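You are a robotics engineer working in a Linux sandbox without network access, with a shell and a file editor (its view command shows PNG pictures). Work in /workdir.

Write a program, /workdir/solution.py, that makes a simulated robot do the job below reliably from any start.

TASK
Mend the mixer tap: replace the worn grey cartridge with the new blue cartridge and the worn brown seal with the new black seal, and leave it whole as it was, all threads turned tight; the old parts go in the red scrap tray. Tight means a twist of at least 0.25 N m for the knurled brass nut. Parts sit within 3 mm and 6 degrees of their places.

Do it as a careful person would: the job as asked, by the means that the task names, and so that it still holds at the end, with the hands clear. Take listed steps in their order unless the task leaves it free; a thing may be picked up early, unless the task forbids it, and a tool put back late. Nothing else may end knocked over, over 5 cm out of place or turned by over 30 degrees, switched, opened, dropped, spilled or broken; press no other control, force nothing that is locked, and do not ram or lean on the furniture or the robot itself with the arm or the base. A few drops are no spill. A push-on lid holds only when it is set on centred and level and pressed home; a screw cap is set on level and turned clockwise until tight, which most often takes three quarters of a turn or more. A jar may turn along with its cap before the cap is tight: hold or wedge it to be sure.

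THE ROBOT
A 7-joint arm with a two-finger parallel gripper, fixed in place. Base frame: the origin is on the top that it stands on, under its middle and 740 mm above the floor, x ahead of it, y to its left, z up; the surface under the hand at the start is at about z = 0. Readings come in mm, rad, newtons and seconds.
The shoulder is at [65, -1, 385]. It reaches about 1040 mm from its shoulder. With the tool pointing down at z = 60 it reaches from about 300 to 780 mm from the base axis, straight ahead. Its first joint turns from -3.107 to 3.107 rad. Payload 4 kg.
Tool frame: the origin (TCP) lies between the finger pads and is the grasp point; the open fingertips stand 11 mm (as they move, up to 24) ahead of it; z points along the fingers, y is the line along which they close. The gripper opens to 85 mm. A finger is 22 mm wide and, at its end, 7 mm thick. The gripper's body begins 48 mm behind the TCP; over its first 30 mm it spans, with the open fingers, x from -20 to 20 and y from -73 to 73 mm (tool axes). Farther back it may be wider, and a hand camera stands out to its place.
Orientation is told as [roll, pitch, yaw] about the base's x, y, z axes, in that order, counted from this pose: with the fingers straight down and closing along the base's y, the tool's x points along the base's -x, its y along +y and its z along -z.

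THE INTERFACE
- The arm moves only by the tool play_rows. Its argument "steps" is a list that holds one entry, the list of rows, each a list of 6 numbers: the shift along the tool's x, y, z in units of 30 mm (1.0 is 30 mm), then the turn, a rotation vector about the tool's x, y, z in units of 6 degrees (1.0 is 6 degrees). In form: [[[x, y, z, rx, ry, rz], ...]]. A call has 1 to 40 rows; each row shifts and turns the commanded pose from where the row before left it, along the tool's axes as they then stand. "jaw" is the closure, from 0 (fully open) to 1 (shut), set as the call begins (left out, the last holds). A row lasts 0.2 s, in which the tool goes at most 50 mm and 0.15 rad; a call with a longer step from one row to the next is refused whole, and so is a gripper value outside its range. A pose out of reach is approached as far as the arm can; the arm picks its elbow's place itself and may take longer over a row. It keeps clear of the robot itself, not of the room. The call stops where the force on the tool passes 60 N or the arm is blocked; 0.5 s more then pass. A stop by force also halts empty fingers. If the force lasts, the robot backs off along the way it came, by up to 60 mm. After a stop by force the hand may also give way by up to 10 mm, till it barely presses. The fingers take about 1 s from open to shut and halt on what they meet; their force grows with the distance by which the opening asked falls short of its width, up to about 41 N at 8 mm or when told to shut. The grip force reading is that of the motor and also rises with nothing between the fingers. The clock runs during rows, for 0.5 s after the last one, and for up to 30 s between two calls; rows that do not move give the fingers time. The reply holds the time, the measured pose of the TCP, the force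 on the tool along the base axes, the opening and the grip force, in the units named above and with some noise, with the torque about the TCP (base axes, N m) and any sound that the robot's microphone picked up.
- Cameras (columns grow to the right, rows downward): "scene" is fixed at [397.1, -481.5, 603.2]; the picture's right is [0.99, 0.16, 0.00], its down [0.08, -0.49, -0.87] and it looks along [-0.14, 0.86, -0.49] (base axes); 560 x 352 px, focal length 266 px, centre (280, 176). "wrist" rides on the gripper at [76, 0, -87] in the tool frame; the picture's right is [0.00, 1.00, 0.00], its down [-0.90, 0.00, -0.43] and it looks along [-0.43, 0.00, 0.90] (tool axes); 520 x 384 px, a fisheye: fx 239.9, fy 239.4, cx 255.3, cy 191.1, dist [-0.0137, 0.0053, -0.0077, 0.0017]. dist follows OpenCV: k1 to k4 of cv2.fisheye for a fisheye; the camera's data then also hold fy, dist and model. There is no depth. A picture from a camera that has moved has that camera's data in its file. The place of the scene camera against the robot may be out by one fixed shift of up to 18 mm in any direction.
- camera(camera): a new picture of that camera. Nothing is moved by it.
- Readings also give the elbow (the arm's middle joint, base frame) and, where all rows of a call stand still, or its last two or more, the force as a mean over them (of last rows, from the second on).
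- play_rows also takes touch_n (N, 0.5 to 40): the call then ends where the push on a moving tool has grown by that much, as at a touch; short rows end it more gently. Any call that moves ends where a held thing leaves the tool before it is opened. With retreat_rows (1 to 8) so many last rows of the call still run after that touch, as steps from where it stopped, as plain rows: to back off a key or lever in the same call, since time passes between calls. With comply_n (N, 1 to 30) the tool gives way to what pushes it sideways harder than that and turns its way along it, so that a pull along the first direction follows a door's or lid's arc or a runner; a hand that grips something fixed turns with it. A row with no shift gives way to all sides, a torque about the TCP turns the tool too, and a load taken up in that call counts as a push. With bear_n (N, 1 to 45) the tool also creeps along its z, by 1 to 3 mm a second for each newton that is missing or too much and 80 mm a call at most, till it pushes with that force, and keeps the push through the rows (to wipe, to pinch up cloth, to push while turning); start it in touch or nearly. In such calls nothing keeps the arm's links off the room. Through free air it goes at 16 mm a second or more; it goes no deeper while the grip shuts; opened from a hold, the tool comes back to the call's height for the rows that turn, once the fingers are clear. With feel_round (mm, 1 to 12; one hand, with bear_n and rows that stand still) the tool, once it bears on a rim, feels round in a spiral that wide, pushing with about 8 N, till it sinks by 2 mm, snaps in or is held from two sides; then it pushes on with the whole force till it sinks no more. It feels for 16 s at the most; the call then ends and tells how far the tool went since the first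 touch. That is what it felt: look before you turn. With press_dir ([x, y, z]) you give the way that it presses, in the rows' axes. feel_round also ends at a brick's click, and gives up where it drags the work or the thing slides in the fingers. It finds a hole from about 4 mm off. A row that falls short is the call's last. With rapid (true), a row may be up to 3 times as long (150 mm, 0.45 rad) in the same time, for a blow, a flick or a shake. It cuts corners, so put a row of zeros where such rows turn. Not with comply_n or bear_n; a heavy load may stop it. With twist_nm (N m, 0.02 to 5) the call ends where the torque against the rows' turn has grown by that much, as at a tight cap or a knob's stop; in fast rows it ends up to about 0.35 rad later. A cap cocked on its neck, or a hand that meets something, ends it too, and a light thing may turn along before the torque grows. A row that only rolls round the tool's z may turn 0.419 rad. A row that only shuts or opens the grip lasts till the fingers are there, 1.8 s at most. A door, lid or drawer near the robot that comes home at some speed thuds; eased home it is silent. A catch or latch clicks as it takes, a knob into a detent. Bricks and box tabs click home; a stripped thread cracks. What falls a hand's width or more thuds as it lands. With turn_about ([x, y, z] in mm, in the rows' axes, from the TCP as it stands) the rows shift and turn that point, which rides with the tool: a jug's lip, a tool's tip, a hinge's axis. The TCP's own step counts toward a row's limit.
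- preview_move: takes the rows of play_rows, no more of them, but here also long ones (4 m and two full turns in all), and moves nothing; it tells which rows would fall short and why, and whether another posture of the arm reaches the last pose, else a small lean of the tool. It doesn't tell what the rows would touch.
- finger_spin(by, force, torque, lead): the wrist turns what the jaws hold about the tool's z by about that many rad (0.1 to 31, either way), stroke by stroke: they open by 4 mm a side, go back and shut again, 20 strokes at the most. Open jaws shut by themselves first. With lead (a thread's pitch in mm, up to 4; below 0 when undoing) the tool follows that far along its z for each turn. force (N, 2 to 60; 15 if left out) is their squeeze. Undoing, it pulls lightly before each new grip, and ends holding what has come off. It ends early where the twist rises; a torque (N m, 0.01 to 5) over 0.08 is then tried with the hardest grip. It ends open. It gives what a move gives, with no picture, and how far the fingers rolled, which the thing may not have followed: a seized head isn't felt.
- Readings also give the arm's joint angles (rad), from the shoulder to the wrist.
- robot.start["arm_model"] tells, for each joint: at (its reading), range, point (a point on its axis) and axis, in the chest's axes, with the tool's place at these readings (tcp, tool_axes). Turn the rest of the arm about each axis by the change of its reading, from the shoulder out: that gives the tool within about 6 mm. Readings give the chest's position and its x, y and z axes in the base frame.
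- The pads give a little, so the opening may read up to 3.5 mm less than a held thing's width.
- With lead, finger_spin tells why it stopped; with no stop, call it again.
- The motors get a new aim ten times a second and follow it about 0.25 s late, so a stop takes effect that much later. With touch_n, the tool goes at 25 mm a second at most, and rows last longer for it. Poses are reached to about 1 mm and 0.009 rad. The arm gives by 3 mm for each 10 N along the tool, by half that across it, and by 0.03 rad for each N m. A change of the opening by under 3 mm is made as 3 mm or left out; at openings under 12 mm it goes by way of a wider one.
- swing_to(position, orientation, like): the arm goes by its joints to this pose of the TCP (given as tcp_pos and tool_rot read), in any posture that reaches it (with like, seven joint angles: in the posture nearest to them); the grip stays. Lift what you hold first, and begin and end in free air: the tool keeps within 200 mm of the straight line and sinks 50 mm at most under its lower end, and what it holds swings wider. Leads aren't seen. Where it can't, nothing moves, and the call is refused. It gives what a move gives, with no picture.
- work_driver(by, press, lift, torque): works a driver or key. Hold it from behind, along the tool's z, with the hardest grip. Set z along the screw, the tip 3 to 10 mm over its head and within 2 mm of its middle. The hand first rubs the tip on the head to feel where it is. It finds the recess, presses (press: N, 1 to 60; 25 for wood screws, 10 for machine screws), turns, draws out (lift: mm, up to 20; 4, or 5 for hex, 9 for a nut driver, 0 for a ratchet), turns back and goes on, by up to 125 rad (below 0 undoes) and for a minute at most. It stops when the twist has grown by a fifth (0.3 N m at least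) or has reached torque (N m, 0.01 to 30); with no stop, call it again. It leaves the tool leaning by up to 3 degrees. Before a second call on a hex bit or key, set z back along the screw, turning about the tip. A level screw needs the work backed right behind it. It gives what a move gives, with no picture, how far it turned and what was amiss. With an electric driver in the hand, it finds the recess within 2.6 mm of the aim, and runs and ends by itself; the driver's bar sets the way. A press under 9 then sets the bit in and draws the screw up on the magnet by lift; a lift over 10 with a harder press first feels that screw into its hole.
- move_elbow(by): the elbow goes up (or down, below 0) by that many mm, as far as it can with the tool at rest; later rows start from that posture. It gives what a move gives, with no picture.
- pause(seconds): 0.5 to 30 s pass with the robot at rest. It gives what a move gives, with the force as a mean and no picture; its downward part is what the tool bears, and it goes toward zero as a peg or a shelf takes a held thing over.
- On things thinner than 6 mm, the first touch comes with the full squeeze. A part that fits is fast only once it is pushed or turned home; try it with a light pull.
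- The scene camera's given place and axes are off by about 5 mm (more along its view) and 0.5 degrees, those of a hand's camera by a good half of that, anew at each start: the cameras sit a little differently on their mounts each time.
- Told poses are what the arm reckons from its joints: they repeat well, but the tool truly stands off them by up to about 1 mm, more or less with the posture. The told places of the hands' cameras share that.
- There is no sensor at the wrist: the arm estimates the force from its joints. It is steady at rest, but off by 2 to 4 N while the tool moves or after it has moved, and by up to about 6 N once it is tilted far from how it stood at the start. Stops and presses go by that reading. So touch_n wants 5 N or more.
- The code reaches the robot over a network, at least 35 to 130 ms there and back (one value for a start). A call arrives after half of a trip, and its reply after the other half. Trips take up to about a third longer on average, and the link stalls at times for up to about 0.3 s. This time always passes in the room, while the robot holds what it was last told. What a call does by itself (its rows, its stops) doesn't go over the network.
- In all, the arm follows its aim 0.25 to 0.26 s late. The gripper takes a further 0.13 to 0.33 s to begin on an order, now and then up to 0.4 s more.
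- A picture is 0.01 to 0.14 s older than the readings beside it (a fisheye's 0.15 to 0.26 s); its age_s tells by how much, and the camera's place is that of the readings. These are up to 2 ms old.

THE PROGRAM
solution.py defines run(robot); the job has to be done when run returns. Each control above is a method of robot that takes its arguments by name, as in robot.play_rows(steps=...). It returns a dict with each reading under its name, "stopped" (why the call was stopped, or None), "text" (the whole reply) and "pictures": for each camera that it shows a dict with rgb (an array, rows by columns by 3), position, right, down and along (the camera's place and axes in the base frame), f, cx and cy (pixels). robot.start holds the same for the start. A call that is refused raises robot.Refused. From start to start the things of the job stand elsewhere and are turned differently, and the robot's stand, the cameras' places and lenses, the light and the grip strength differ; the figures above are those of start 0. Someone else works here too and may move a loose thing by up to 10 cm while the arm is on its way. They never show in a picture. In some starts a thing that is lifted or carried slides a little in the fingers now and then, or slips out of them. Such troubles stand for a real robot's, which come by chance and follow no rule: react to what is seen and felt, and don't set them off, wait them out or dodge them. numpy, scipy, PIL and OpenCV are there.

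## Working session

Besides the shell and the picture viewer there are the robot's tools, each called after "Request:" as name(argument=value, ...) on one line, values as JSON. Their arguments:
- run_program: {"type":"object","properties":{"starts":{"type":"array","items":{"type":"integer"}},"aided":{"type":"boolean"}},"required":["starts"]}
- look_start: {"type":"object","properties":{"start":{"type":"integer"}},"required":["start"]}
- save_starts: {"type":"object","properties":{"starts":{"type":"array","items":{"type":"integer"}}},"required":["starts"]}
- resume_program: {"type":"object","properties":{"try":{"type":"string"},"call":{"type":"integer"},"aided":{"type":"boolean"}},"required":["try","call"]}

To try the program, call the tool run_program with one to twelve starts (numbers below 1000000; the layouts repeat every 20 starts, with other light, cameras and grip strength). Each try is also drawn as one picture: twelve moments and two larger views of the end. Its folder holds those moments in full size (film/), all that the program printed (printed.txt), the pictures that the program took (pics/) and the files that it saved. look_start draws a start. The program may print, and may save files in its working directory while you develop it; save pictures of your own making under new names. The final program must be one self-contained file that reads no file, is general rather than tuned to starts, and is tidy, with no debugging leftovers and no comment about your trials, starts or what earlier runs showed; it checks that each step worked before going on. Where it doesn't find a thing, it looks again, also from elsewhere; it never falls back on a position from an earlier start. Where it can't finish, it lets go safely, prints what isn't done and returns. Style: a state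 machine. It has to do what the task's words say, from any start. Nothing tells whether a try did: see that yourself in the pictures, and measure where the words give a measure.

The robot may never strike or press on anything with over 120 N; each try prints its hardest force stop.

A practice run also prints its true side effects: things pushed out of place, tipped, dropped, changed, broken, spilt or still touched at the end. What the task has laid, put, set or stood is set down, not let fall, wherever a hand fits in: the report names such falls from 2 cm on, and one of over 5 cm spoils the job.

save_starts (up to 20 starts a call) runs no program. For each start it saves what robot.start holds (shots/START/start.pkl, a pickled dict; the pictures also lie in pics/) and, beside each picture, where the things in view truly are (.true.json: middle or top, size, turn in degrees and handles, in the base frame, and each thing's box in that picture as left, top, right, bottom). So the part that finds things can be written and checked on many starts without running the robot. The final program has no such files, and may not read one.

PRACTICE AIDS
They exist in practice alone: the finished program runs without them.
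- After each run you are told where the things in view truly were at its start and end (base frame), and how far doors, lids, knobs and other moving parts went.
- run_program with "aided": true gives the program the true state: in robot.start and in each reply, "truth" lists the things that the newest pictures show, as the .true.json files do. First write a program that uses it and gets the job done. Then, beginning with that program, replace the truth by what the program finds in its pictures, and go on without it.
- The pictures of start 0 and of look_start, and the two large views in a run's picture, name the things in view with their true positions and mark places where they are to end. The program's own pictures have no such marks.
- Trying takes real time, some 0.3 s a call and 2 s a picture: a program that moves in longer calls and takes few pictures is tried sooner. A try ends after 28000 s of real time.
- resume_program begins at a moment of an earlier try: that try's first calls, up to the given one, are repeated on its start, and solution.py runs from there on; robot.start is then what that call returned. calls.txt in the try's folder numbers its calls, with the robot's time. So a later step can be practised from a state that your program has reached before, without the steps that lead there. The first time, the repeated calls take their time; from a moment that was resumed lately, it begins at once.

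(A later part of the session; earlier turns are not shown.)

```bash
cd /workdir/dev && cat p_arm.py p_chart.py
```

```text
# ---------------------------------------------------------------- the arm

SHOULDER = np.array([60.0, 0.0, 385.0])
UPPER_ARM, FOREARM = 420.5, 314.4
WRIST = 309.5               # how far the wrist lies behind the TCP
REACH = (252.0, 722.0)      # the wrist's least and greatest distance from the shoulder
BODY = 200.0                # how near the hand's camera may come to the base's axis
HIGH = 340.0                # a height at which the hand clears everything
ROW = np.repeat([30.0, math.radians(6)], 3)     # the units of a row's six numbers


class Slipped(Exception):
    """The part has left the fingers."""


class Failed(Exception):
    """The job cannot go on."""


class Stuck(Failed):
    """The hand has not got to a pose."""


def attitude(yaw, lean=np.zeros(3)):
    """The tool's axes: fingers down at that yaw, then leaned by a level rotation vector."""
    return turn(lean) @ turn(yaw * Z) @ DOWN


def yaw_and_lean(tool):
    lean = turn_onto(-Z, tool[:3, 2])
    return heading(turn(-lean) @ -tool[:3, 0]), lean


def wrist_of(tool):
    return tool[:3, 3] - WRIST * tool[:3, 2] - SHOULDER


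def twist_of(tool):
    """About the angle of the arm's last joint at that pose."""
    return wrap(yaw_and_lean(tool)[0] + math.pi - heading(wrist_of(tool)))


def in_reach(tool):
    """Whether the joints stay off their ends at that pose, and the hand off the robot's body."""
    wrist = wrist_of(tool)
    length = np.linalg.norm(wrist)
    if not REACH[0] <= length <= REACH[1] or math.hypot(*apply(tool, CAMERA)[:2]) < BODY:
        return False
    dip = math.acos((length ** 2 + FOREARM ** 2 - UPPER_ARM ** 2) / (2 * length * FOREARM))
    forearm = turn(dip * unit(np.cross(Z, wrist))) @ wrist
    return angle_between(forearm, tool[:3, 2]) < 1.85 and abs(twist_of(tool)) < 2.7


def leaned_into_reach(tool):
    """The pose, leaned about its TCP as little as the arm needs to get there."""
    for _ in range(60):
        wrist = wrist_of(tool)
        length = np.linalg.norm(wrist)
        if REACH[0] <= length <= REACH[1]:
            break
        way = unit(np.cross(Z, wrist)) * (1 if length < REACH[0] else -1)
        tool = turned(tool, turn(0.01 * way), tool[:3, 3])
    return tool


def raised(tool):
    """The pose over that one at which the hand clears everything."""
    yaw, _ = yaw_and_lean(tool)
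    return leaned_into_reach(frame([*tool[:2, 3], max(tool[2, 3], HIGH)], attitude(yaw)))


class Arm:
    """Moves the tool. It keeps the last reply and the pose that the tool was last told (aim)."""

    def __init__(self, robot):
        self.robot, self.reply = robot, robot.start
        self.aim = self.tool
        self.holding = False

    @property
    def tool(self):
        rotation = Rotation.from_euler("xyz", self.reply["tool_rot"]).as_matrix() @ DOWN
        return frame(self.reply["tcp_pos"], rotation)

    @property
    def height(self):
        return self.reply["tcp_pos"][2]

    @property
    def askew(self):
        """How far the arm is from the posture with the elbow straight up."""
        joints = np.abs(self.reply["joint angles"])
        return max(joints[2], joints[4] / 3)

    @property
    def opening(self):
        return self.reply["width"]

    @property
    def stopped(self):
        return self.reply["stopped"] or ""

    def play(self, rows, **options):
        self.reply = self.robot.play_rows(steps=[np.asarray(rows, float).tolist()], **options)
        if self.holding and ("left the tool" in self.stopped or self.opening < 5):
            self.holding, self.aim = False, self.tool
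            raise Slipped

    def line(self, start, goal, step, turn_step=0.14):
        """The poses on the straight way to the goal, turning the way that the last joint can."""
        (yaw, lean), (_, last_lean) = yaw_and_lean(start), yaw_and_lean(goal)
        joint = self.reply["joint angles"][6] if start is self.aim else 0.0
        swing = twist_of(goal) - joint - wrap(twist_of(start) - joint)
        swing += wrap(heading(wrist_of(goal)) - heading(wrist_of(start)))
        shift, leaning = (goal - start)[:3, 3], last_lean - lean
        count = max(np.linalg.norm(shift) / step, (abs(swing) + np.linalg.norm(leaning)) / turn_step)
        return [frame(start[:3, 3] + share * shift, attitude(yaw + share * swing, lean + share * leaning))
                for share in spread(0, 1, 1 / max(count, 1))[1:]]

    def rows_through(self, poses):
        steps = [relative(a, b) for a, b in zip([self.aim, *poses], poses)]
        return [[*step[:3, 3], *Rotation.from_matrix(step[:3, :3]).as_rotvec()] / ROW for step in steps]

    def follow(self, poses, **options):
        """Go through the poses; the result tells whether the tool got to the last one."""
        for start in range(0, len(poses), 40):
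            some = poses[start:start + 40]
            self.play(self.rows_through(some), **options)
            if self.stopped or "out of reach" in self.reply["text"]:
                way = unit((some[-1] - self.aim)[:3, 3])
                on_line = shifted(self.aim, way * (way @ (self.tool - self.aim)[:3, 3]))
                self.aim = on_line if "row's line" in self.stopped else self.tool
                return False
            self.aim = some[-1]
        return True

    def move(self, goal, step=30.0, **options):
        """Go straight to the goal; a part that is left behind on purpose does not end the move."""
        arrived = self.follow(self.line(self.aim, goal, step), **options)
        if "left the tool" in self.stopped:
            arrived = self.follow(self.line(self.aim, goal, step), **options)
        return arrived

    def shift(self, shift, step=30.0, **options):
        return self.move(shifted(self.aim, shift), step, **options)

    def settle(self, goal, tolerance=0.9):
        """Go to the goal and take out what friction in the joints leaves over."""
        if not np.allclose(goal, self.aim, atol=1e-3):
            self.move(goal)
        for _ in range(4):
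            miss = relative(goal, self.tool)
            angles = Rotation.from_matrix(miss[:3, :3]).as_rotvec()
            if np.abs(miss[:3, 3]).max() < tolerance and np.abs(angles).max() < 0.01:
                break
            self.aim = goal @ frame(0.8 * miss[:3, 3], turn(0.8 * angles))
            self.move(goal)

    def roll(self, angles, rise=0.0, **options):
        """Turn the downward tool anticlockwise, as seen from above, and lift it meanwhile."""
        self.play([[0, 0, -rise / len(angles), 0, 0, -angle] / ROW for angle in angles], **options)
        self.aim = self.tool if self.stopped else self.aim @ frame(-rise * Z, turn(-sum(angles) * Z))

    def bear(self, force, twists=(0, 0, 0), **options):
        """Push along the tool with that force, while it turns about its axis by these angles."""
        before = self.tool
        self.play([[0, 0, 0, 0, 0, twist] / ROW for twist in twists], bear_n=force, **options)
        self.aim = shifted(self.aim, (self.tool - before)[:3, 3])

    def ease_off(self):
        """Draw back till the tool barely presses."""
        for _ in range(3):
            push = -self.tool[:3, 2] @ self.reply["ft_force"]
            if push > 4:
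                self.follow(self.line(self.aim, shifted(self.aim, -0.4 * push * self.aim[:3, 2]), 4))

    def jaws(self, opening, holding=False):
        self.holding = False
        self.play([[0] * 6], jaw=float(np.clip(1 - opening / WIDE_OPEN, 0, 1)))
        self.holding = holding

    def can_follow(self, poses):
        steps = [np.asarray(self.rows_through(poses)).tolist()]
        return not self.robot.preview_move(steps=steps).get("would fall short")

    def swing(self, goal):
        """Go to the goal by the joints, ending with the elbow up, if the arm can."""
        like = [heading(wrist_of(goal)), 0.7, 0.0, 1.6, 0.0, 0.85, twist_of(goal)]
        orientation = Rotation.from_matrix(goal[:3, :3] @ DOWN).as_euler("xyz")
        try:
            self.reply = self.robot.swing_to(position=goal[:3, 3].tolist(),
                                             orientation=orientation.tolist(), like=like)
        except self.robot.Refused:
            return False
        self.aim = self.tool if self.stopped else goal
        return True

    def rise(self):
        """Go up to where the hand clears everything, first away from the body if that is in the way."""
        if not self.move(raised(self.aim)) and not self.stopped:
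            self.shift(50 * level(heading(self.aim[:3, 3])), touch_n=10)
            self.move(raised(self.aim))

    def raise_elbow(self):
        """Bring the elbow back up after rolls have swung it aside, so that poses repeat well.

        A wide swing takes the tool far off its place on the way, and so is made high up.
        """
        aim = self.aim
        if self.askew > 0.3:
            self.reply = self.robot.move_elbow(by=300)
        if self.askew > 0.4:
            if self.move(raised(aim)):
                self.swing(self.aim)
            self.move(aim)
        elif self.askew > 0.12:
            self.swing(aim)

    def picture(self):
        """A picture from the hand's camera, once the arm has come to rest."""
        self.play([[0] * 6])
        return self.robot.camera(camera="wrist")["pictures"]["wrist"]


# ---------------------------------------------------------------- room to move

class Chart:
    """The heights of what stands on the table round the tap, as seen from above."""

    CELL, HALF = 2.0, 400

    def __init__(self, centre):
        self.corner = centre[:2] - self.CELL * self.HALF
        self.heights = np.zeros((2 * self.HALF, 2 * self.HALF), np.float32)

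    def _cells(self, points):
        cells = np.clip(np.round((points[..., :2] - self.corner) / self.CELL), 0, 2 * self.HALF - 1)
        return cells[..., 0].astype(int), cells[..., 1].astype(int)

    def _disc(self, radius):
        return cv2.getStructuringElement(cv2.MORPH_ELLIPSE, (2 * round(radius / self.CELL) + 1,) * 2)

    def at(self, points):
        return self.heights[self._cells(points)]

    def clearance(self, points):
        return (points[:, 2] - self.at(points)).min()

    def including(self, things, margin=0.0):
        """A chart with these things on it too, and with all on it grown sideways by margin."""
        heights = np.zeros_like(self.heights)
        for thing in things:
            points = apply(thing.pose, thing.shape.skin)
            np.maximum.at(heights, self._cells(points), points[:, 2])
        chart = copy.copy(self)
        heights = np.maximum(self.heights, cv2.morphologyEx(heights, cv2.MORPH_CLOSE, np.ones((3, 3))))
        chart.heights = cv2.dilate(heights, self._disc(margin))
        return chart

    def mark_clutter(self, views, known, behind):
        """Mark where no view shows the bare table or a known thing.

        Such a patch is taken to rise from its rim, and also in the direction behind, like a stand.
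        """
        steps = np.arange(2 * self.HALF) * self.CELL
        points = grid(steps, steps, [0]) + [*self.corner, 0]
        free = self.including(known, 8).heights > 0
        for view in views:
            free |= sample(view.mask("green"), view.project(points)).reshape(free.shape) > 0.5
        clutter = cv2.morphologyEx((~free).astype(np.uint8), cv2.MORPH_OPEN, self._disc(10))
        depth = cv2.distanceTransform(clutter, cv2.DIST_L2, 5) * self.CELL
        offsets = (points - points.mean(0)).reshape(*free.shape, 3)
        front = (offsets @ behind)[(clutter > 0) & (np.linalg.norm(offsets, axis=2) < 330)].min(initial=330)
        depth = np.maximum(depth, offsets @ behind - max(front, 60))
        self.heights = (clutter * np.minimum(15 + 2 * depth, 275)).astype(np.float32)


BITE = 9.0              # how far the fingertips reach past the middle of a grip
PLAY = 14.0             # by how much the fingers open beyond a part's width, where there is room
SQUARE = 0.06           # the greatest slant of a part in the fingers at which it is fitted


@dataclass
class Grip:
    tool: np.ndarray
    point: np.ndarray   # in the part's frame
    width: float
    up: np.ndarray      # the direction in the part's frame that is to point up when it is set down
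    play: float = PLAY

    @property
    def opening(self):
        return min(self.width + self.play, WIDE_OPEN)


def next_up(part, tool):
    """The part's direction that is to point up next, on the way to standing upright."""
    rotation = part.pose[:3, :3]
    if part.flat:
        return Z if rotation[:, 2] @ (tool[:3, 0] * 0.2 - tool[:3, 2]) > 0 else -Z
    if tilt_of(part.pose) < 2.2:
        return Z
    side = unit(rotation.T @ tool[:3, 0] * [1, 1, 0])
    return unit(np.array([np.sign(side[0]), 0.14, 0.1])) if part.levered else side


def all_grips(part, yaw, to_stand):
    """The grips with their costs, whether the hand has room or not.

    yaw is the one preferred. If the part is to stand upright afterwards, the hand leans so that as
    much as possible of the turn is already made; grips that can only shift the part cost more.
    """
    rotation, axis = part.pose[:3, :3], part.pose[:3, 2]
    pitches = (0, .05, -.05, .11, -.11, .18, -.18, .3, -.3, .45, -.45)
    for swing, (cost, point, way, width) in product(np.arange(-12, 12) * math.pi / 12, part.holds()):
        across = attitude(yaw + swing)[:, 1]
        closing = unit(across - (across @ axis) * axis if way is None
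                       else rotation @ way * (across @ rotation @ way))
        if closing @ across < 0.9 or abs(wrap(heading(closing) - heading(across))) > 0.14:
            continue
        for pitch in pitches:
            ahead = turn(pitch * closing) @ unit(closing[2] * closing - Z)
            tool = frame(apply(part.pose, point) + (BITE - fingertips(width)) * ahead,
                         np.column_stack([np.cross(closing, ahead), closing, ahead]))
            for extra, up in [(20, rotation[2]), (0, next_up(part, tool))][:1 + to_stand]:
                slant = angle_between(-ahead, rotation @ up)
                if slant < 0.5 or tool[:3, 0] @ rotation @ up > 0.3 or (part.levered and way is Z):
                    extra += 8 * slant + (slant > SQUARE) + 0.5 * abs(swing)
                    yield cost + extra, Grip(tool, point, width, up)


def fouls(part, tool, hand):
    """Whether the hand would meet the part before it shuts; a lever is given a wide berth."""
    berth = 4.5 * part.levered * X
    return part.shape.contains(apply(relative(part.pose, tool), [hand - berth, hand + berth]), 0).any()


def grips(part, yaw, to_stand, chart):
    """The grips for which the hand has room, the most convenient first."""
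    makeshifts = ((0, PLAY, 7, 0), (0.9, PLAY / 2, 7, 0), (4, PLAY / 2, 3, 0),
                  (6, PLAY / 2, 3, 6), (6, PLAY / 2, 3, -6))
    options = [(cost + extra, grip, *rest) for cost, grip in all_grips(part, yaw, to_stand)
               if in_reach(grip.tool) for extra, *rest in makeshifts]
    for _, grip, play, least_bite, aside in sorted(options, key=first):
        grip = replace(grip, tool=grip.tool @ frame(aside * X), play=play + 8 * part.soft)
        hand = np.vstack([hand_points(grip.width + 3), hand_points(grip.opening + play / 5)])
        lift = max(0.0, 0.7 - chart.clearance(apply(grip.tool, hand)))
        grip.tool = shifted(grip.tool, lift * grip.tool[:3, 2] / grip.tool[2, 2])
        if (BITE - lift >= least_bite / (2.5 if part.flat else 1)
                and chart.clearance(apply(grip.tool, hand)) > 0 and not fouls(part, grip.tool, hand)):
            yield grip


def set_downs(part, held, grip, spots, floor, chart):
    """The tool's poses that put the held part down on one of the spots, the most convenient first.

    Where grip.up cannot be brought quite upright, the part tips the rest of the way by itself. A part
    that is laid on its side has to point a way from which the hand can stand it up.
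    """
    body, yaw = apply(held, part.shape.hull), yaw_and_lean(grip.tool)[0]
    hand = np.vstack([hand_points(grip.width), hand_points(min(grip.width + PLAY + 6, WIDE_OPEN))])
    options = []
    for swing in np.arange(-6, 6) * math.pi / 6:
        lean = turn_onto(attitude(yaw + swing) @ held[:3, :3] @ grip.up, Z)
        needed = np.linalg.norm(lean)
        for angle in {min(needed, most) for most in (1.2, 1.05, 0.9)}:
            rotation = attitude(yaw + swing, unit(lean) * angle)
            lowest = (body @ rotation[2]).min()
            gap = max(0.0, lowest + 0.7 - (hand @ rotation[2]).min())
            if needed - angle < part.leeway(grip.up) and gap < 14:
                shift = [*-(rotation @ apply(held, part.middle))[:2], floor + gap - lowest]
                extra = 20 * abs(swing) + 400 * (needed - angle) + 10 * gap
                options += [(cost + extra, rotation, spot + shift) for cost, spot in spots]
    for _, rotation, position in sorted(options, key=first):
        tool = frame(position, rotation)
        next_tool = frame(position, attitude(heading(-rotation @ held[:3, 2])))
        if (math.hypot(*wrist_of(tool)[:2]) > REACH[0] and in_reach(tool)
                and (abs(grip.up[2]) > 0.7 or abs(twist_of(next_tool)) < 2.2)
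                and chart.clearance(apply(tool, body)) > -0.5 < chart.clearance(apply(tool, hand))):
            yield tool


def drags(part, yaw, chart):
    """The poses with the shut fingertips on the part, each with the shift that best frees the part."""
    body, hand = apply(part.pose, part.shape.hull), hand_points(4)
    crowded = chart.including([], 20)
    tops = body[body[:, 2] > chart.including([part], 8).at(body) - 2]
    tops = sorted(tops, key=lambda top: apart(top, part.place))[::1 + len(tops) // 20]

    def hindrance(shift):
        blocked = sum((chart.at(body + share * shift) > body[:, 2] + 1).mean() for share in (.2, .5, 1))
        return 5 * blocked + (crowded.at(body + shift) > 8).mean()

    shifts = sorted((35 * level(angle) for angle in np.arange(16) * math.pi / 8), key=hindrance)
    for top, swing, pitch in product(tops, np.arange(12) * math.pi / 6, (0, 0.3, -0.3)):
        tool = frame(top, attitude(yaw + swing) @ turn(pitch * Y))
        tool = tool @ frame(11 * np.sign(pitch) * X - fingertips(0) * Z)
        for shift in shifts[:3]:
            poses = [shifted(tool, share * shift) for share in (0, 0.5, 1)]
            if all(in_reach(pose) and chart.clearance(apply(pose, hand)) > 0 for pose in poses):
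                yield tool, shift
```

```bash
cd /workdir/dev && sed -n 1,400p p_repair.py
```

```text
# ---------------------------------------------------------------- the workplace

SURE = 0.2      # a likeness at which a search ends at once
LIKELY = 0.12   # the least at which a thing counts as found
FAINT = 0.08    # the least at which a thing counts as being where it was
LOOSE = 46.0    # a height that clears a part which someone has moved


class Bench:
    """What is known of the workplace, and the moves and looks that rest on it."""

    def __init__(self, arm):
        self.arm = arm
        self.mount, self.white = np.zeros(6), white_of(arm.reply["pictures"]["wrist"])
        self.tap, self.parts = make_tap(), make_parts()
        self.scrap_tray, self.spares_tray = make_tray("scrap tray", "red"), make_tray("spares tray", "grey")
        self.clutter = None
        self.yaw = 0.0              # the hand's yaw for work on the tap: the camera over the spout
        self.load = np.zeros((0, 3))    # the points of what the hand holds, in the tool's frame

    def known(self, things, but=None):
        return [thing for thing in things if thing.pose is not None and thing is not but]

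    def chart(self, but=None, margin=0.0):
        things = [self.tap, self.scrap_tray, self.spares_tray, *self.parts]
        return self.clutter.including(self.known(things, but), margin)

    def floor_at(self, part, point):
        """The height of the level top (table, plate, tray or other part) that the part would lie on."""
        for other in self.known(self.parts[:3], part):
            if not self.on_tap(other) and apart(other.pose[:3, 3], point) < other.width / 2:
                return apply(other.pose, other.shape.hull)[:, 2].max()
        for thing in self.known([self.tap, self.scrap_tray, self.spares_tray]):
            corner, height = (PLATE, PLATE[2]) if thing is self.tap else (TRAY, TRAY_FLOOR)
            if (np.abs(apply(np.linalg.inv(thing.pose), point)) < corner)[:2].all():
                return height
        return 0.0

    def near_tap(self, part):
        return min(apart(part.last_seen, apply(self.tap.pose, spot)) for spot in [0 * Z, *SPOUT]) < 45

    def on_tap(self, part):
        return (part.pose is not None and part.pose[2, 3] > 45
                and apart(part.pose[:3, 3], self.tap.pose[:3, 3]) < 25)

    def in_scrap_tray(self, part):
        points = apply(relative(self.scrap_tray.pose, part.pose), part.shape.hull)
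        return (np.abs(points[:, :2]) < TRAY[:2]).all() and points[:, 2].min() < TRAY_FLOOR + 5

    def seat_of(self, part):
        return shifted(self.tap.pose, part.seat * Z)

    def over_tap(self, height, swing=0.0):
        return frame(self.tap.pose[:3, 3] + height * Z, attitude(self.yaw + swing))

    def as_in_tap(self, part):
        """The part with only those of its edges that the tap leaves to be seen."""
        shape, cartridge = part.shape.screened(self.tap.shape, -part.seat), self.parts[-2]
        if part.shape is not cartridge.shape:
            shape = shape.screened(cartridge.shape, cartridge.seat - part.seat)
        return replace(part, shape=shape)

    # ------------------------------------------------------------ moving

    def way_to(self, goal):
        """The poses to the goal over all that is in the way; a held part is kept low."""
        arm = self.arm
        margin, step = (16, 18) if arm.holding else (20, 35)
        poses = [arm.aim, *arm.line(arm.aim, goal, step)]
        if self.clutter is None:
            return [leaned_into_reach(pose) for pose in poses[1:]]
        points = np.vstack([hand_points(round(arm.opening)), self.load[:len(self.load) * arm.holding]])
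        chart = self.chart(margin=margin)
        if apart(goal[:3, 3], arm.aim[:3, 3]) > 20:
            chart.heights = np.maximum(chart.heights, LOOSE - margin)
        needed = np.array([pose[2, 3] + margin - chart.clearance(apply(pose, points)) for pose in poses])
        heights = np.maximum(maximum_filter1d(needed, 3), [pose[2, 3] for pose in poses])
        if arm.holding:
            heights[1:-1] = np.maximum(maximum_filter1d(needed, 3), min(arm.aim[2, 3], goal[2, 3]))[1:-1]
        heights = np.minimum(np.maximum.accumulate(heights), np.maximum.accumulate(heights[::-1])[::-1])
        corners = [leaned_into_reach(shifted(pose, (height - pose[2, 3]) * Z))
                   for pose, height in zip(poses, heights)]
        return [pose for start, end in zip([arm.aim, *corners], [*corners, goal])
                if not np.allclose(start, end, atol=0.02)
                for pose in arm.line(start, end, 1.3 * step, 0.148)]

    def travel(self, goal):
        """Go to the goal; where the arm gets stuck on the way, go on high up, by the joints."""
        arm = self.arm
        if not arm.holding and arm.height > 200 and arm.askew > 0.6:
            arm.raise_elbow()
        for _ in range(2):
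            if arm.follow(self.way_to(goal)) or offset(arm.tool, goal) < 10:
                return
            arm.rise()
            if arm.height > HIGH - 50:
                arm.swing(raised(goal))
        raise Stuck("the hand does not get to where it is needed")

    def lookout(self, spot, height, backs=(0,), not_along=np.zeros(3)):
        """Free poses over the spot, all at one yaw, each so far back that the camera comes nearer."""
        chart, best = self.chart(margin=12), (math.inf, None)
        from_tap = np.linalg.inv(self.tap.pose)
        patch = apply(from_tap, spot * [1, 1, 0]) + grid([-15, 0, 15], [-15, 0, 15], [10])
        for swing in np.arange(-4, 4) * math.pi / 4:
            rotation, poses = attitude(self.yaw + swing), []
            cost = 30 * abs(swing) + 200 * abs(rotation[:, 0] @ not_along)
            for back in backs:
                pose = leaned_into_reach(frame([*spot[:2], height] - back * rotation[:, 0], rotation))
                lift = max(0.0, 12 - chart.clearance(apply(pose, hand_points(WIDE_OPEN))))
                pose = leaned_into_reach(shifted(pose, lift * Z))
                seen = self.tap.shape.in_sight(patch, apply(from_tap @ pose, CAMERA)).mean()
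                cost += lift + 300 * angle_between(pose[:3, 2], -Z) - 100 * seen - 1000 * in_reach(pose)
                poses.append(pose)
            best = min(best, (cost, poses), key=first)
        return best[1]

    # ------------------------------------------------------------ looking

    def look(self, tool=None):
        """A view from that pose, or from where the hand is, without the fingers."""
        if tool is not None:
            self.travel(tool)
        view = View(self.arm.picture(), self.mount, self.white)
        return view.without(clouds(self.arm.tool, finger_boxes(self.arm.opening)))

    def look_past_load(self, spot, yaw):
        """A view of a spot on the table while the hand holds a part."""
        rotation = attitude(yaw)
        tool = frame([*spot[:2], LOOSE + self.load[:, 2].max() + 6] - 45 * rotation[:, 0], rotation)
        points = np.vstack([self.load, hand_points(round(self.arm.opening))])
        lift = max(0.0, 16 - self.chart(margin=10).clearance(apply(leaned_into_reach(tool), points)))
        with suppress(Stuck):
            self.travel(leaned_into_reach(shifted(tool, lift * Z)))
        return self.look().without([apply(self.arm.tool, self.load)])

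    def is_bare(self, view, tool):
        """Whether the view shows only table or tray where the tool is to put its load down."""
        points = apply(tool, np.vstack([self.load, hand_points(round(self.arm.opening + PLAY))]))
        pixels = view.project(np.unique(np.round(points[points[:, 2] < 40] / 3) * [3, 3, 0], axis=0))
        return sample(view.open - view.mask("green", "red"), pixels).mean() < 0.06

    def looks(self, tools):
        """The views from those of the poses that the hand gets to."""
        views = []
        for tool in tools:
            with suppress(Stuck):
                views.append(self.look(tool))
        return views

    def others(self, part, alike_only=True):
        """The clouds of points of the tap and of the other things that could be taken for the part."""
        hull = self.tap.shape.hull[self.tap.shape.hull[:, 2] > PLATE[2] + 1]
        found = [apply(self.tap.pose, hull[(hull[:, 1] < -26) == spout]) for spout in (True, False)]
        for thing in self.known([self.tap, self.scrap_tray, self.spares_tray, *self.parts], part):
            alike = set(part.colours) & set(thing.colours) or (part.flat and thing.flat)
            if alike_only and not alike:
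                continue
            if thing is self.tap:
                found += clouds(thing.pose, walls(PLATE, 1) + [(head - 4, head + 4) for head in SCREWS])
            elif thing in self.parts:
                found.append(apply(thing.pose, thing.shape.hull))
            else:
                found += clouds(thing.pose, walls(TRAY))
        return found

    def follow(self, thing, view):
        """Find the thing again where it was or near there; the result tells how far it has moved."""
        steps, reach, least = ([0], 20, SURE) if thing in self.parts else ([-70, 0, 70], 40, LIKELY)
        pose = refine(thing, [view], thing.pose, SLIDING)
        score = likeness(thing, [view], pose)
        if score < 0.25:
            floor = apply(pose, thing.shape.hull)[:, 2].min()
            spots = thing.place * [1, 1, 0] + grid(steps, steps, [floor])
            _, other = candidates(thing, view, spots, reach, [pose[2, :3]])[0]
            other = refine(thing, [view], other, SLIDING)
            if likeness(thing, [view], other) > max(1.4 * score, least):
                pose = other
            elif score < least:
                return 0.0
        moved, thing.pose = apart(pose[:3, 3], thing.pose[:3, 3]), pose
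        return moved

    def examine(self, part, spot):
        """The certainty and pose of the part near a spot on the table, and the views of it.

        Unless it is plainly seen to stand on its foot or its top, it is looked at from two sides.
        """
        score, pose, views, side = 0.0, None, [], np.zeros(3)
        for backs in ((85, -10), (40, -40)):
            tools = self.lookout(spot, min(2 * part.radius, 70) + 55, backs, side)
            for view in self.looks(tools):
                for thing in self.known([self.scrap_tray, self.spares_tray, *self.parts], part):
                    near = apart(thing.place, spot) < thing.radius + 55
                    if near and not views and not self.on_tap(thing):
                        self.follow(thing, view)
                views.append(view.without(self.others(part)))
            spot = np.array([*spot[:2], self.floor_at(part, spot)])
            score, pose = identify(part, views, [spot], 25, part.ups() + part.leans(), self.floor_at)
            if score < FAINT or (score > 1.4 * SURE and abs(pose[2, 2]) > 0.999):
                break
            spot, side = apply(pose, part.middle), tools[0][:3, 0]
            if self.clutter.at(spot) > 30:
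                return 0.0, None, views
        return score, pose, views

    def examine_tap(self, part):
        """The same for a part that may be caught on the tap, at any height, or sit on the spout."""
        views = self.looks(self.lookout(self.tap.pose[:3, 3], 190, (90, -10)))
        spots = [self.tap.pose[:3, 3] + z * Z for z in spread(part.seat, STEM_TOP, 12)]
        score, pose = identify(self.as_in_tap(part), views, spots, 8, [Z, turn(0.4 * X) @ Z])
        caught = (score * self.on_tap(replace(part, pose=pose)), pose, views)
        score, pose = identify(part, views, apply(self.tap.pose, SPOUT), 10, [Z, -Z])
        score *= (apply(pose, part.middle)[2] > 55) * (0.45 if "grey" in part.colours else 1.0)
        return max(caught, (score, pose, views), key=first)

    def glimpses(self, part, view):
        """The spots on the table at which the part seems to lie, in a wide view."""
        def possible(spot):
            return (self.clutter.at(spot) < 40 and apart(spot, view.eye) < 400
                    and 150 < apart(spot, SHOULDER) < 900)

        white = self.known([self.tap, self.spares_tray]) if "grey" in part.colours else []
        ground = self.clutter.including(white)
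        spots = [spot for spot in likely_spots(part, view, ground) if possible(spot)][:10]
        for thing in white:
            spots += filter(possible, apply(thing.pose, grid([-54, -18, 18, 54], [-38, 0, 38], [0])))
        spots = [spot + self.floor_at(part, spot) * Z for spot in spots]
        found = [(score, pose) for score, pose in candidates(part, view, spots, 22, part.ups())
                 if score > 0.04 and possible(apply(pose, part.middle))]
        return [apply(pose, part.middle) for _, pose in distinct(part, found, 3, 30)]

    def sightings(self, part, last_seen):
        """The glimpses of the part from one place after another."""
        places = [(0, -150), (250, -100), (-250, -100), (120, 30), (-120, 30), (450, -100), (-450, -100)]
        places = [apply(self.tap.pose, [x, y, 0]) for x, y in places]
        places.sort(key=lambda place: apart(place, last_seen))
        tried = []
        for place in [last_seen, *places]:
            out = (place - SHOULDER) * [1, 1, 0]
            place = SHOULDER + unit(out) * np.clip(np.linalg.norm(out), 300, 680)
            for view in self.looks(self.lookout(place, 240)):
                for spot in self.glimpses(part, view.without(self.others(part))):
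                    if all(apart(spot, other) > 15 for other in tried):
                        tried.append(spot)
                        yield spot

    def findings(self, part):
        """The results of looking for the part at one spot after another, first where it was."""
        if self.near_tap(part):
            yield self.examine_tap(part)
        if part.pose is not None and not self.on_tap(part):
            yield self.examine(part, part.place)
        for spot in self.sightings(part, part.last_seen):
            yield self.examine(part, spot)

    def search(self, part, missed):
        """Find the part, doubting the places where a grip has missed it; the result is its views."""
        best = (0.0, None, [])
        for score, pose, views in self.findings(part):
            if score > LIKELY:
                place = apply(pose, part.middle)
                score *= 0.75 ** sum(apart(place, other) < 15 for other in missed)
                if part.pose is not None and apart(place, part.place) < 6:
                    score *= SURE / LIKELY
                best = max(best, (score, pose, views), key=first)
                if score > SURE:
                    break
        if best[1] is None:
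            raise Failed(f"the {part.name} is not to be found")
        _, part.pose, views = best
        return views


# ---------------------------------------------------------------- the job

ASIDE, SCRAP, FITTED = "set aside", "in the scrap tray", "fitted"
THREAD = 6.0            # the nut's travel on its thread
PITCH = 1.5
TIGHT = 0.35            # N m, with a margin over the 0.25 asked for
SQUASH = 11.0           # by how much a seal is squeezed; it still passes the stem then
PUSH = 30.0             # N, to press a part home
TRIES = 15              # grips for one step


class Repair:
    """The state machine. Each state is a method that does its work and returns the next state."""

    def __init__(self, robot):
        self.arm = Arm(robot)
        self.bench = Bench(self.arm)
        handle, shroud, nut, ring, old_seal, old_cartridge, new_cartridge, new_seal = self.bench.parts
        self.nut, self.cartridges = nut, (old_cartridge, new_cartridge)
        scrapping = [(old_seal, SCRAP), (old_cartridge, SCRAP)]
        self.steps = ([(part, ASIDE) for part in (handle, shroud, nut, ring)] + scrapping
                      + [(part, FITTED) for part in (new_cartridge, new_seal, ring, nut, shroud, handle)]
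                      + scrapping)
        self.placed = set()         # the parts that were set down, or pressed home, where they belong
        self.yaws = {}              # the hand's yaw as it set each part down
        self.tries = self.slides = 0
        self.missed = []            # the places where a grip has not found the part
        self.in_vain = []           # and the tool's poses at those grips
        self.views = []
        self.seated = self.pressed = self.tight = False
        self.grip = self.held = self.as_gripped = None

    @property
    def part(self):
        return self.steps[0][0]

    @property
    def goal(self):
        return self.steps[0][1]

    @property
    def only_to_fasten(self):
        return self.goal == FITTED and self.seated and not self.pressed

    def run(self):
        state = self.find_tap
        while state:
            try:
                state = state()
            except Slipped:
                state = self.recover
            except Stuck:
                state = self.try_again
            except Exception as reason:
                print(f"Stopped: {reason}.")
                state = self.report if state in (self.let_go, self.withdraw) else self.let_go

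    # ------------------------------------------------------------ getting ready

    def find_tap(self):
        """Look round for the red tray, and for the tap near it."""
        arm, bench = self.arm, self.bench
        tap, tray = bench.tap, bench.scrap_tray
        arm.rise()
        bearing, twist = heading(wrist_of(arm.aim)), np.clip(arm.reply["joint angles"][6], -2.4, 2.4)

        def over(point, yaw=None):
            yaw = heading(point - SHOULDER) - math.pi + twist if yaw is None else yaw
            return leaned_into_reach(frame([*point[:2], HIGH], attitude(yaw)))

        def is_tap(pose):
            bench.yaw = heading(pose[:3, 0]) + math.pi / 2
            bench.yaw += math.pi * (abs(twist_of(over(pose[:3, 3], bench.yaw))) > 2.6)
            view = bench.look(over(apply(pose, -60 * Y), bench.yaw))
            score, pose = candidates(tap, view, [apply(pose, tap.middle * [1, 1, 0])], 35)[0]
            tap.pose, self.views = refine(tap, [view], pose, SLIDING), [view]
            return score > 0.15 and find_dots(view, apply(bench.seat_of(self.part), DOTS), 10)[1] > 0.04

        swings = np.clip(bearing + np.array([0, -0.7, -1.4, -2.1, -1.0, 0.0, 0.7, 1.4, 2.1]), -2, 2)
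        for place in [arm.aim[:3, 3], *(SHOULDER + 500 * level(swing) for swing in swings)]:
            view = bench.look(over(place))
            for _, pose in candidates(tray, view, likely_spots(tray, view)[:3], 40)[:1]:
                view = bench.look(over(pose[:3, 3]))
                score, tray.pose = candidates(tray, view, [pose[:3, 3]], 70)[0]
                if score < LIKELY:
                    continue
                spots = tray.pose[:3, 3] + grid(spread(-300, 300, 60), spread(-300, 300, 60), [0])
                patches = view.project(spots[:, None] + grid([-20, 0, 20], [-20, 0, 20], [0]))
                spots = [spot for spot, grey in zip(spots, sample(view.mask("grey"), patches).mean(1))
                         if grey > 0.3 and apart(spot, tray.place) < 300]
                if any(is_tap(pose) for _, pose in distinct(tap, candidates(tap, view, spots, 35), 3, 60)):
                    return self.measure_tap
        raise Failed("the tap is not to be found")

    def stroke_ends(self):
        """The swings from the working yaw between which the wrist can make half a turn."""
        twist = twist_of(self.bench.over_tap(100))
        low = np.clip(twist - math.pi * (twist > 0), -2.6, 2.6 - math.pi) - twist
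        return low, low + math.pi

    def measure_tap(self):
        """Look at the tap from several sides, to learn its place and that of the camera."""
        arm, bench = self.arm, self.bench
        near, far = sorted(self.stroke_ends(), key=abs)
        views = []
        for height, share in ((260, 0), (260, 0.5), (260, 1), (165, 1), (165, 0.5), (165, 0)):
            bench.travel(bench.over_tap(height, near + share * (far - near)))
            arm.raise_elbow()
            views.append(bench.look())
        bench.mount, bench.tap.pose, miss = calibrate(views, bench.tap, DOTS + self.part.seat * Z)
        if miss > 0.5:
            self.tries += 1
            if self.tries > 2:
                raise Failed("the views of the tap do not agree")
            return self.find_tap
        bench.yaw += wrap(2 * (heading(bench.tap.pose[:3, 0]) + math.pi / 2 - bench.yaw)) / 2
        self.views[0].remount(bench.mount)
        self.views += views
        return self.survey

    def survey(self):
        """Note the spares, the trays and the free parts of the table."""
        bench = self.bench
        *fitted, cartridge, seal = bench.parts
```

```bash
cd /workdir/dev && sed -n 400,790p p_repair.py
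```

```text
        *fitted, cartridge, seal = bench.parts
        for part in fitted:
            part.pose = bench.seat_of(part)
        cartridge.lost_at = seal.lost_at = apply(bench.tap.pose, -150 * Y)
        bench.follow(bench.scrap_tray, self.views[1])

        def spot_best(thing, spots_in, reach):
            views = self.views[:4]
            poses = [refine(thing, views, pose, SLIDING) for view in views
                     for _, pose in distinct(thing, candidates(thing, view, spots_in(view), reach), 2, 30)]
            found = [(likeness(thing, views, pose), pose) for pose in poses]
            score, pose = max(found, key=first, default=(0.0, None))
            thing.pose = pose if score > 0.06 else None

        spot_best(cartridge, lambda view: likely_spots(cartridge, view)[:8] + TRAY_FLOOR * Z, 30)
        if cartridge.pose is not None:
            spot_best(bench.spares_tray, lambda view: [cartridge.place * [1, 1, 0]], 55)
        if bench.spares_tray.pose is not None:
            halves = apply(bench.spares_tray.pose, grid([-35, 35], [0], [TRAY_FLOOR]))
            spot_best(seal, lambda view: halves, 35)
        bench.clutter = Chart(bench.tap.place)
        things = bench.known([bench.tap, bench.scrap_tray, bench.spares_tray, *bench.parts])
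        bench.clutter.mark_clutter(self.views, things, bench.tap.pose[:3, 1])
        return self.begin_step

    # ------------------------------------------------------------ one step

    def begin_step(self):
        if not self.steps:
            return self.withdraw
        self.tries = self.slides = 0
        self.missed, self.in_vain, self.pressed = [], [], False
        return self.locate

    def count_try(self):
        self.tries += 1
        if self.tries > TRIES:
            raise Failed(f"the {self.part.name} does not get {self.goal}")

    def try_again(self):
        """The hand has not got to where it was needed."""
        self.count_try()
        if self.bench.clutter is None:
            return self.find_tap
        return self.set_down if self.arm.holding else self.locate

    def is_seated(self):
        """Look whether the part sits in its place in the tap."""
        part, bench = self.part, self.bench
        bench.travel(bench.over_tap(170))
        self.arm.raise_elbow()
        self.views, shown = [bench.look()], bench.as_in_tap(part)
        pose = refine(shown, self.views, bench.seat_of(part), (0.3, 0.3, 2, 0, 0, 0.1))
        return likeness(shown, self.views, pose) > (SURE if part.shape.shiny else FAINT)

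    def locate(self):
        """Find the part, and judge from where it is whether the step is done."""
        part, bench = self.part, self.bench
        self.arm.jaws(WIDE_OPEN)
        felt_wrong = self.pressed and part not in self.placed
        self.seated = bench.near_tap(part) and not felt_wrong and self.is_seated()
        if not self.seated:
            self.views = bench.search(part, self.missed)
            self.seated = offset(part.pose, bench.seat_of(part)) < 3 and tilt_of(part.pose) < 0.12
        if self.seated:
            part.pose = bench.seat_of(part)
        if self.goal == ASIDE:
            done = part.place[2] < 33 and abs(part.pose[2, 2]) > 0.7
        else:
            done = part in self.placed and (self.seated if self.goal == FITTED else bench.in_scrap_tray(part))
        if done:
            print(f"The {part.name} is {self.goal}.")
            self.steps.pop(0)
            return self.begin_step
        self.count_try()
        return self.press if self.only_to_fasten and part is not self.nut else self.take

    def plan_set_down(self, held, grip, position, taken=()):
        """The tool's poses at which the held part can be let go on the table or in the scrap tray."""
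        part, bench = self.part, self.bench
        if self.goal == SCRAP:
            spots = apply(bench.scrap_tray.pose, grid(spread(-40, 40, 10), spread(-24, 24, 12), [0]))
            floor, margins = TRAY_FLOOR, (12, 5, 0)
        else:
            spots = apply(bench.tap.pose, grid(spread(-320, 320, 20), spread(-300, 0, 20), [0]))
            spots = [spot for spot in spots if 330 < apart(spot, SHOULDER) < 660]
            floor, margins = 0.0, (24, 10) if self.seated else (45, 24, 10)

        def cost_of(spot):
            x, y, _ = apply(np.linalg.inv(bench.tap.pose), spot)
            past_spout = self.seated and abs(x) < -0.7 * y
            return (apart(spot, position) + 250 * past_spout
                    + sum(10 * max(0, 70 - apart(spot, other)) for other in taken))

        spots = [(cost_of(spot), spot) for spot in spots]
        for margin in margins:
            chart = bench.chart(part, margin)
            free = [(cost, spot) for cost, spot in spots if chart.at(spot) <= floor]
            yield from set_downs(part, held, grip, free, floor, chart)

    def choose_grip(self):
        part, bench = self.part, self.bench
        yaw = self.yaws.get(part, bench.yaw) if not (part.symmetry or bench.on_tap(part)) else bench.yaw
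        if part.symmetry and tilt_of(part.pose) < 0.5:
            folds = math.tau / part.symmetry
            yaw += wrap(folds * heading(relative(bench.tap.pose, part.pose)[:3, 0])) / folds
        for grip in grips(part, yaw, self.goal != SCRAP, bench.chart(part)):
            if any(offset(grip.tool, tool) < 2.8 and abs(grip.tool[:3, 1] @ tool[:3, 1]) > 0.9
                   for tool in self.in_vain):
                continue
            plans = self.plan_set_down(relative(grip.tool, part.pose), grip, part.place)
            if self.seated or next(plans, None) is not None:
                return grip
        return None

    def depth_of(self, held):
        """How far the hand has to draw back till its fingertips are clear of the part."""
        return fingertips(0) - apply(held, self.part.shape.hull)[:, 2].min() + 12

    def take(self):
        """Grip the part, after a last look from close by."""
        part, arm, bench = self.part, self.arm, self.bench
        grip = self.choose_grip()
        if grip is None or (len(self.missed) >= 3 and not bench.on_tap(part)):
            return self.drag
        held = relative(grip.tool, part.pose)
        back = -max(self.depth_of(held), 40) * grip.tool[:3, 2]
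        self.in_vain.append(grip.tool)
        arm.jaws(grip.opening)
        bench.travel(shifted(grip.tool, back))
        if angle_between(back, Z) < SQUARE:
            arm.raise_elbow()
        arm.settle(shifted(grip.tool, back))
        if not bench.on_tap(part):
            view = bench.look().without(bench.others(part))
            if likeness(part, [view], refine(part, [view], part.pose, SLIDING)) < FAINT and not self.missed:
                self.missed.append(part.place)
                return self.locate
            pose = refine(part, [*self.views, view, view], part.pose, SLIDING)
            grip.tool = shifted(grip.tool, apply(pose, grip.point) - apply(part.pose, grip.point))
            part.pose = pose
        arm.move(grip.tool, 5, touch_n=12)
        if offset(arm.tool, grip.tool) < 3:
            arm.settle(grip.tool)
            held = relative(arm.tool, part.pose)
            arm.jaws(part.width - SQUASH if part.soft and not bench.on_tap(part) else 0, True)
            if (10 if part.soft else grip.width - 4) < arm.opening < grip.width + 2.5:
                self.grip, self.held = grip, shifted(held, -apply(held, grip.point) * Y)
                bench.load = apply(self.held, part.shape.hull)
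                self.placed.discard(part)
                self.missed, self.in_vain = [], []
                if part is self.nut and bench.on_tap(part):
                    return self.tighten if self.only_to_fasten else self.unscrew
                return self.lift
            arm.jaws(grip.opening)
        arm.move(shifted(grip.tool, back))
        self.missed.append(part.place)
        return self.locate

    def drag(self):
        """The fingers do not get round the part: draw it into the open under their tips."""
        part, arm, bench = self.part, self.arm, self.bench
        tool, shift = next(drags(part, bench.yaw, bench.chart(part)), (None, None))
        if tool is None or bench.on_tap(part):
            raise Failed(f"there is no room to grip the {part.name}")
        arm.jaws(0)
        bench.travel(shifted(tool, 15 * Z))
        arm.settle(arm.aim)
        arm.move(tool, 2, touch_n=7)
        arm.bear(6)
        arm.shift(shift, 3, bear_n=6)
        arm.aim, self.missed, self.in_vain = arm.tool, [], []
        arm.shift(20 * Z, 8)
        part.pose = shifted(part.pose, shift / 2)
        return self.locate

    def regrip(self, tool):
        """Open, swing round to that pose and grip the nut again."""
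        if self.arm.holding:
            self.arm.jaws(self.part.width + PLAY)
        self.arm.roll(even_steps(twist_of(tool) - twist_of(self.arm.aim), 0.41))
        self.arm.settle(tool)
        self.arm.jaws(0, True)

    def unscrew(self):
        """Undo the nut by half turns, till it follows a light pull."""
        arm, bench = self.arm, self.bench
        low, _ = self.stroke_ends()
        self.tight = False
        height, lowest = arm.aim[2, 3], self.part.seat + self.held[2, 3]
        needed = round(2 * (lowest + THREAD - height) / PITCH) + 1 if height < lowest + THREAD - 2 else 0
        for stroke in range(needed + 6):
            if stroke >= needed:
                if arm.shift(9 * Z, 3, touch_n=14):
                    arm.roll(even_steps(twist_of(bench.over_tap(height)) - twist_of(arm.aim), 0.3), 3)
                    return self.lift
                arm.move(shifted(arm.aim, (height - arm.aim[2, 3]) * Z))
            self.regrip(bench.over_tap(height, low))
            rise = np.clip(lowest + THREAD - height, 0, PITCH / 2)
            arm.roll(even_steps(math.pi, 0.3), rise)
            height += rise
        raise Failed("the nut does not come off")

    def lift(self):
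        """Draw the part off the tap, or off the table, and choose where it goes."""
        part, arm, bench = self.part, self.arm, self.bench
        to_tap = (self.goal == FITTED and self.grip.width == part.width
                  and angle_between(self.held[:3, 2], -Z) < SQUARE and abs(self.held[0, 3]) < 5)
        if to_tap:
            self.as_gripped = fit_in_hand(part, bench.look(), arm.tool, self.held, arm.opening)
        on_tap, part.pose = bench.on_tap(part), None
        if on_tap:
            drawn = arm.shift(22 * Z, 4)
            if drawn and part.soft and self.seated:
                self.grip_deeper()
            if not (drawn and arm.shift(max(0, self.entry() - (arm.aim @ self.held)[2, 3]) * Z, 8)):
                return self.release
        return self.fit if to_tap else self.set_down

    def grip_deeper(self):
        """A seal that is off its seat goes oval and would spring from the fingertips."""
        arm = self.arm
        arm.jaws(self.part.width + 9)
        arm.settle(shifted(arm.aim, -12 * Z))
        arm.jaws(self.part.width - 2 * SQUASH, True)
        self.held = shifted(self.held, -9 * Z)

    def entry(self):
        """The height at which the part's foot is clear of the tap."""
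        return 7 + (self.bench.tap.shape.height if self.part in self.cartridges else STEM_TOP)

    def set_down(self):
        """Put the part on a free spot of the table, or in the scrap tray, till it touches."""
        arm, bench = self.arm, self.bench
        position, taken = arm.aim[:3, 3], []
        for _ in range(5):
            plans = islice(self.plan_set_down(self.held, self.grip, position, taken), 40)
            tool = next((tool for tool in plans if angle_between(tool[:3, 2], -Z) < 0.3
                         or arm.can_follow(arm.line(arm.aim, tool, 200, 0.3))), None)
            if tool is None:
                raise Failed(f"there is no room to set the {self.part.name} down")
            spot = apply(tool @ self.held, self.part.middle)
            view = bench.look_past_load(spot, yaw_and_lean(tool)[0])
            if self.goal == SCRAP and bench.follow(bench.scrap_tray, view) > 4:
                continue
            if bench.is_bare(view.without(bench.others(self.part, False)), tool):
                break
            taken.append(spot)
        bench.travel(shifted(tool, 12 * Z))
        arm.move(shifted(tool, -12 * Z), 2, touch_n=7)
        arm.ease_off()
        if self.goal == SCRAP:
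            self.placed.add(self.part)
        return self.release

    def release(self):
        arm = self.arm
        self.part.pose, self.yaws[self.part] = arm.tool @ self.held, yaw_and_lean(arm.aim)[0]
        arm.jaws(self.grip.width + PLAY)
        arm.shift(-self.depth_of(self.held) * arm.aim[:3, 2], 12)
        return self.locate

    def recover(self):
        """The part has slipped out: let it come to rest and look for it from there."""
        arm = self.arm
        print(f"The {self.part.name} has slipped out of the fingers.")
        self.part.pose, self.part.lost_at = None, arm.tool[:3, 3]
        self.placed.discard(self.part)
        arm.jaws(self.grip.width + PLAY)
        arm.shift(50 * Z)
        arm.reply = arm.robot.pause(seconds=2)
        return self.locate

    # ------------------------------------------------------------ putting together

    def tool_for(self, height):
        """The tool's pose that holds the part over its seat, with its foot at that height."""
        part, bench = self.part, self.bench
        seat = shifted(bench.tap.pose, height * Z)
        held = turned(self.held, turn(turn_onto(self.held[:3, 2], -Z)), apply(self.held, part.waist * Z))
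        off = wrap(bench.yaw - yaw_and_lean(seat @ np.linalg.inv(held))[0])
        swings = np.arange(-2, 3) * part.symmetry if part.symmetry else [off]
        tools = [seat @ frame(rotation=turn(swing * Z)) @ np.linalg.inv(held) for swing in swings]
        tool = min(tools, key=lambda tool: (not in_reach(tool), abs(wrap(yaw_and_lean(tool)[0] - bench.yaw))))
        return frame(tool[:3, 3], attitude(yaw_and_lean(tool)[0]))

    def fit(self):
        """Bring the part over the tap, see that it has not slid, and press it home."""
        part, arm, bench = self.part, self.arm, self.bench
        bench.travel(self.tool_for(self.entry()))
        (before, clear), (now, score) = self.as_gripped, fit_in_hand(
            part, bench.look(), arm.tool, self.held, arm.opening)
        if (abs(now[0] - before[0]) > 1.8 or score < 0.35 * clear) and self.slides < 2:
            self.slides += 1
            return self.set_down
        if part in self.cartridges:
            self.held = self.held @ frame(rotation=turn((now[2] + before[2]) / 2 * Z))
        arm.settle(self.tool_for(self.entry()), 0.45)
        home = self.tool_for(part.seat + THREAD * (part is self.nut))[2, 3]
        threaded = home + (NECK_TOP - 3 - part.seat if part.flat else 5)
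        for width in (2, 3, 4):
            arm.shift((home - 3 - arm.aim[2, 3]) * Z, 3, touch_n=10)
            if arm.height > home + 1.5:
                arm.bear(PUSH / 2, feel_round=width)
            if arm.height > home + 1.5 and part.symmetry:
                arm.bear(12, np.repeat([0.03, -0.03, 0.03], [4, 8, 4]))
            if arm.height < threaded:
                arm.ease_off()
                return self.tighten if part is self.nut else self.press
        arm.move(self.tool_for(self.entry()), 5)
        return self.set_down

    def tighten(self):
        """Screw the nut down by half turns; once it resists, a slow turn has to meet the twist again."""
        arm, bench = self.arm, self.bench
        _, high = self.stroke_ends()
        lowest = self.part.seat + self.held[2, 3]
        height = lowest + THREAD * (not self.only_to_fasten)
        for _ in range(16):
            self.regrip(bench.over_tap(height, high))
            sink = min(PITCH / 2, height - lowest)
            arm.roll(even_steps(-math.pi, 0.3), -sink - 0.5, twist_nm=1.1 * TIGHT)
            height -= sink
            if arm.stopped:
                self.regrip(bench.over_tap(height, high))
                arm.roll(even_steps(-0.6, 0.04), twist_nm=TIGHT)
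                self.tight = "torque" in arm.stopped
                if self.tight:
                    break
        return self.press

    def press(self):
        """Press the part home with the fingertips, which also feel whether it is at its height."""
        part, arm, bench = self.part, self.arm, self.bench
        opening = 0 if part.symmetry else 25
        home = part.top + fingertips(opening)
        part.pose, self.pressed = bench.seat_of(part), True
        arm.jaws(part.width + PLAY)
        arm.aim = arm.tool
        arm.move(bench.over_tap(max(home + 8, STEM_TOP + 20)), 12)
        arm.jaws(opening)
        arm.settle(arm.aim)
        arm.move(bench.over_tap(home - 6), 3, touch_n=10)
        for force in (PUSH, 1.5 * PUSH):
            arm.bear(force, [0] * 8)
            if arm.height < home + 0.8:
                break
        if -3.5 < arm.height - home < 1.8:
            self.placed.add(part)
        arm.ease_off()
        arm.shift(1.5 * Z)
        arm.jaws(WIDE_OPEN)
        arm.aim = arm.tool
        arm.move(bench.over_tap(170), 12)
        return self.locate

    # ------------------------------------------------------------ the end

    def let_go(self):
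        """Lower what is still held till it touches, and open the fingers."""
        arm = self.arm
        if arm.holding:
            arm.holding = False
            arm.shift(-arm.aim[2, 3] * Z, 5, touch_n=8)
            arm.ease_off()
            arm.jaws(self.grip.width + PLAY)
            arm.shift(-self.depth_of(self.held) * arm.aim[:3, 2], 12)
        return self.withdraw

    def withdraw(self):
        self.arm.rise()
        return self.report

    def report(self):
        left = [f"{part.name} {goal}" for part, goal in dict.fromkeys(self.steps)
                if goal != SCRAP or part not in self.placed or part is self.part]
        if not self.tight:
            left.append("nut shown to be tight")
        print(f"Not done: {'; '.join(left)}." if left else "The tap is mended.")


def run(robot):
    Repair(robot).run()
```

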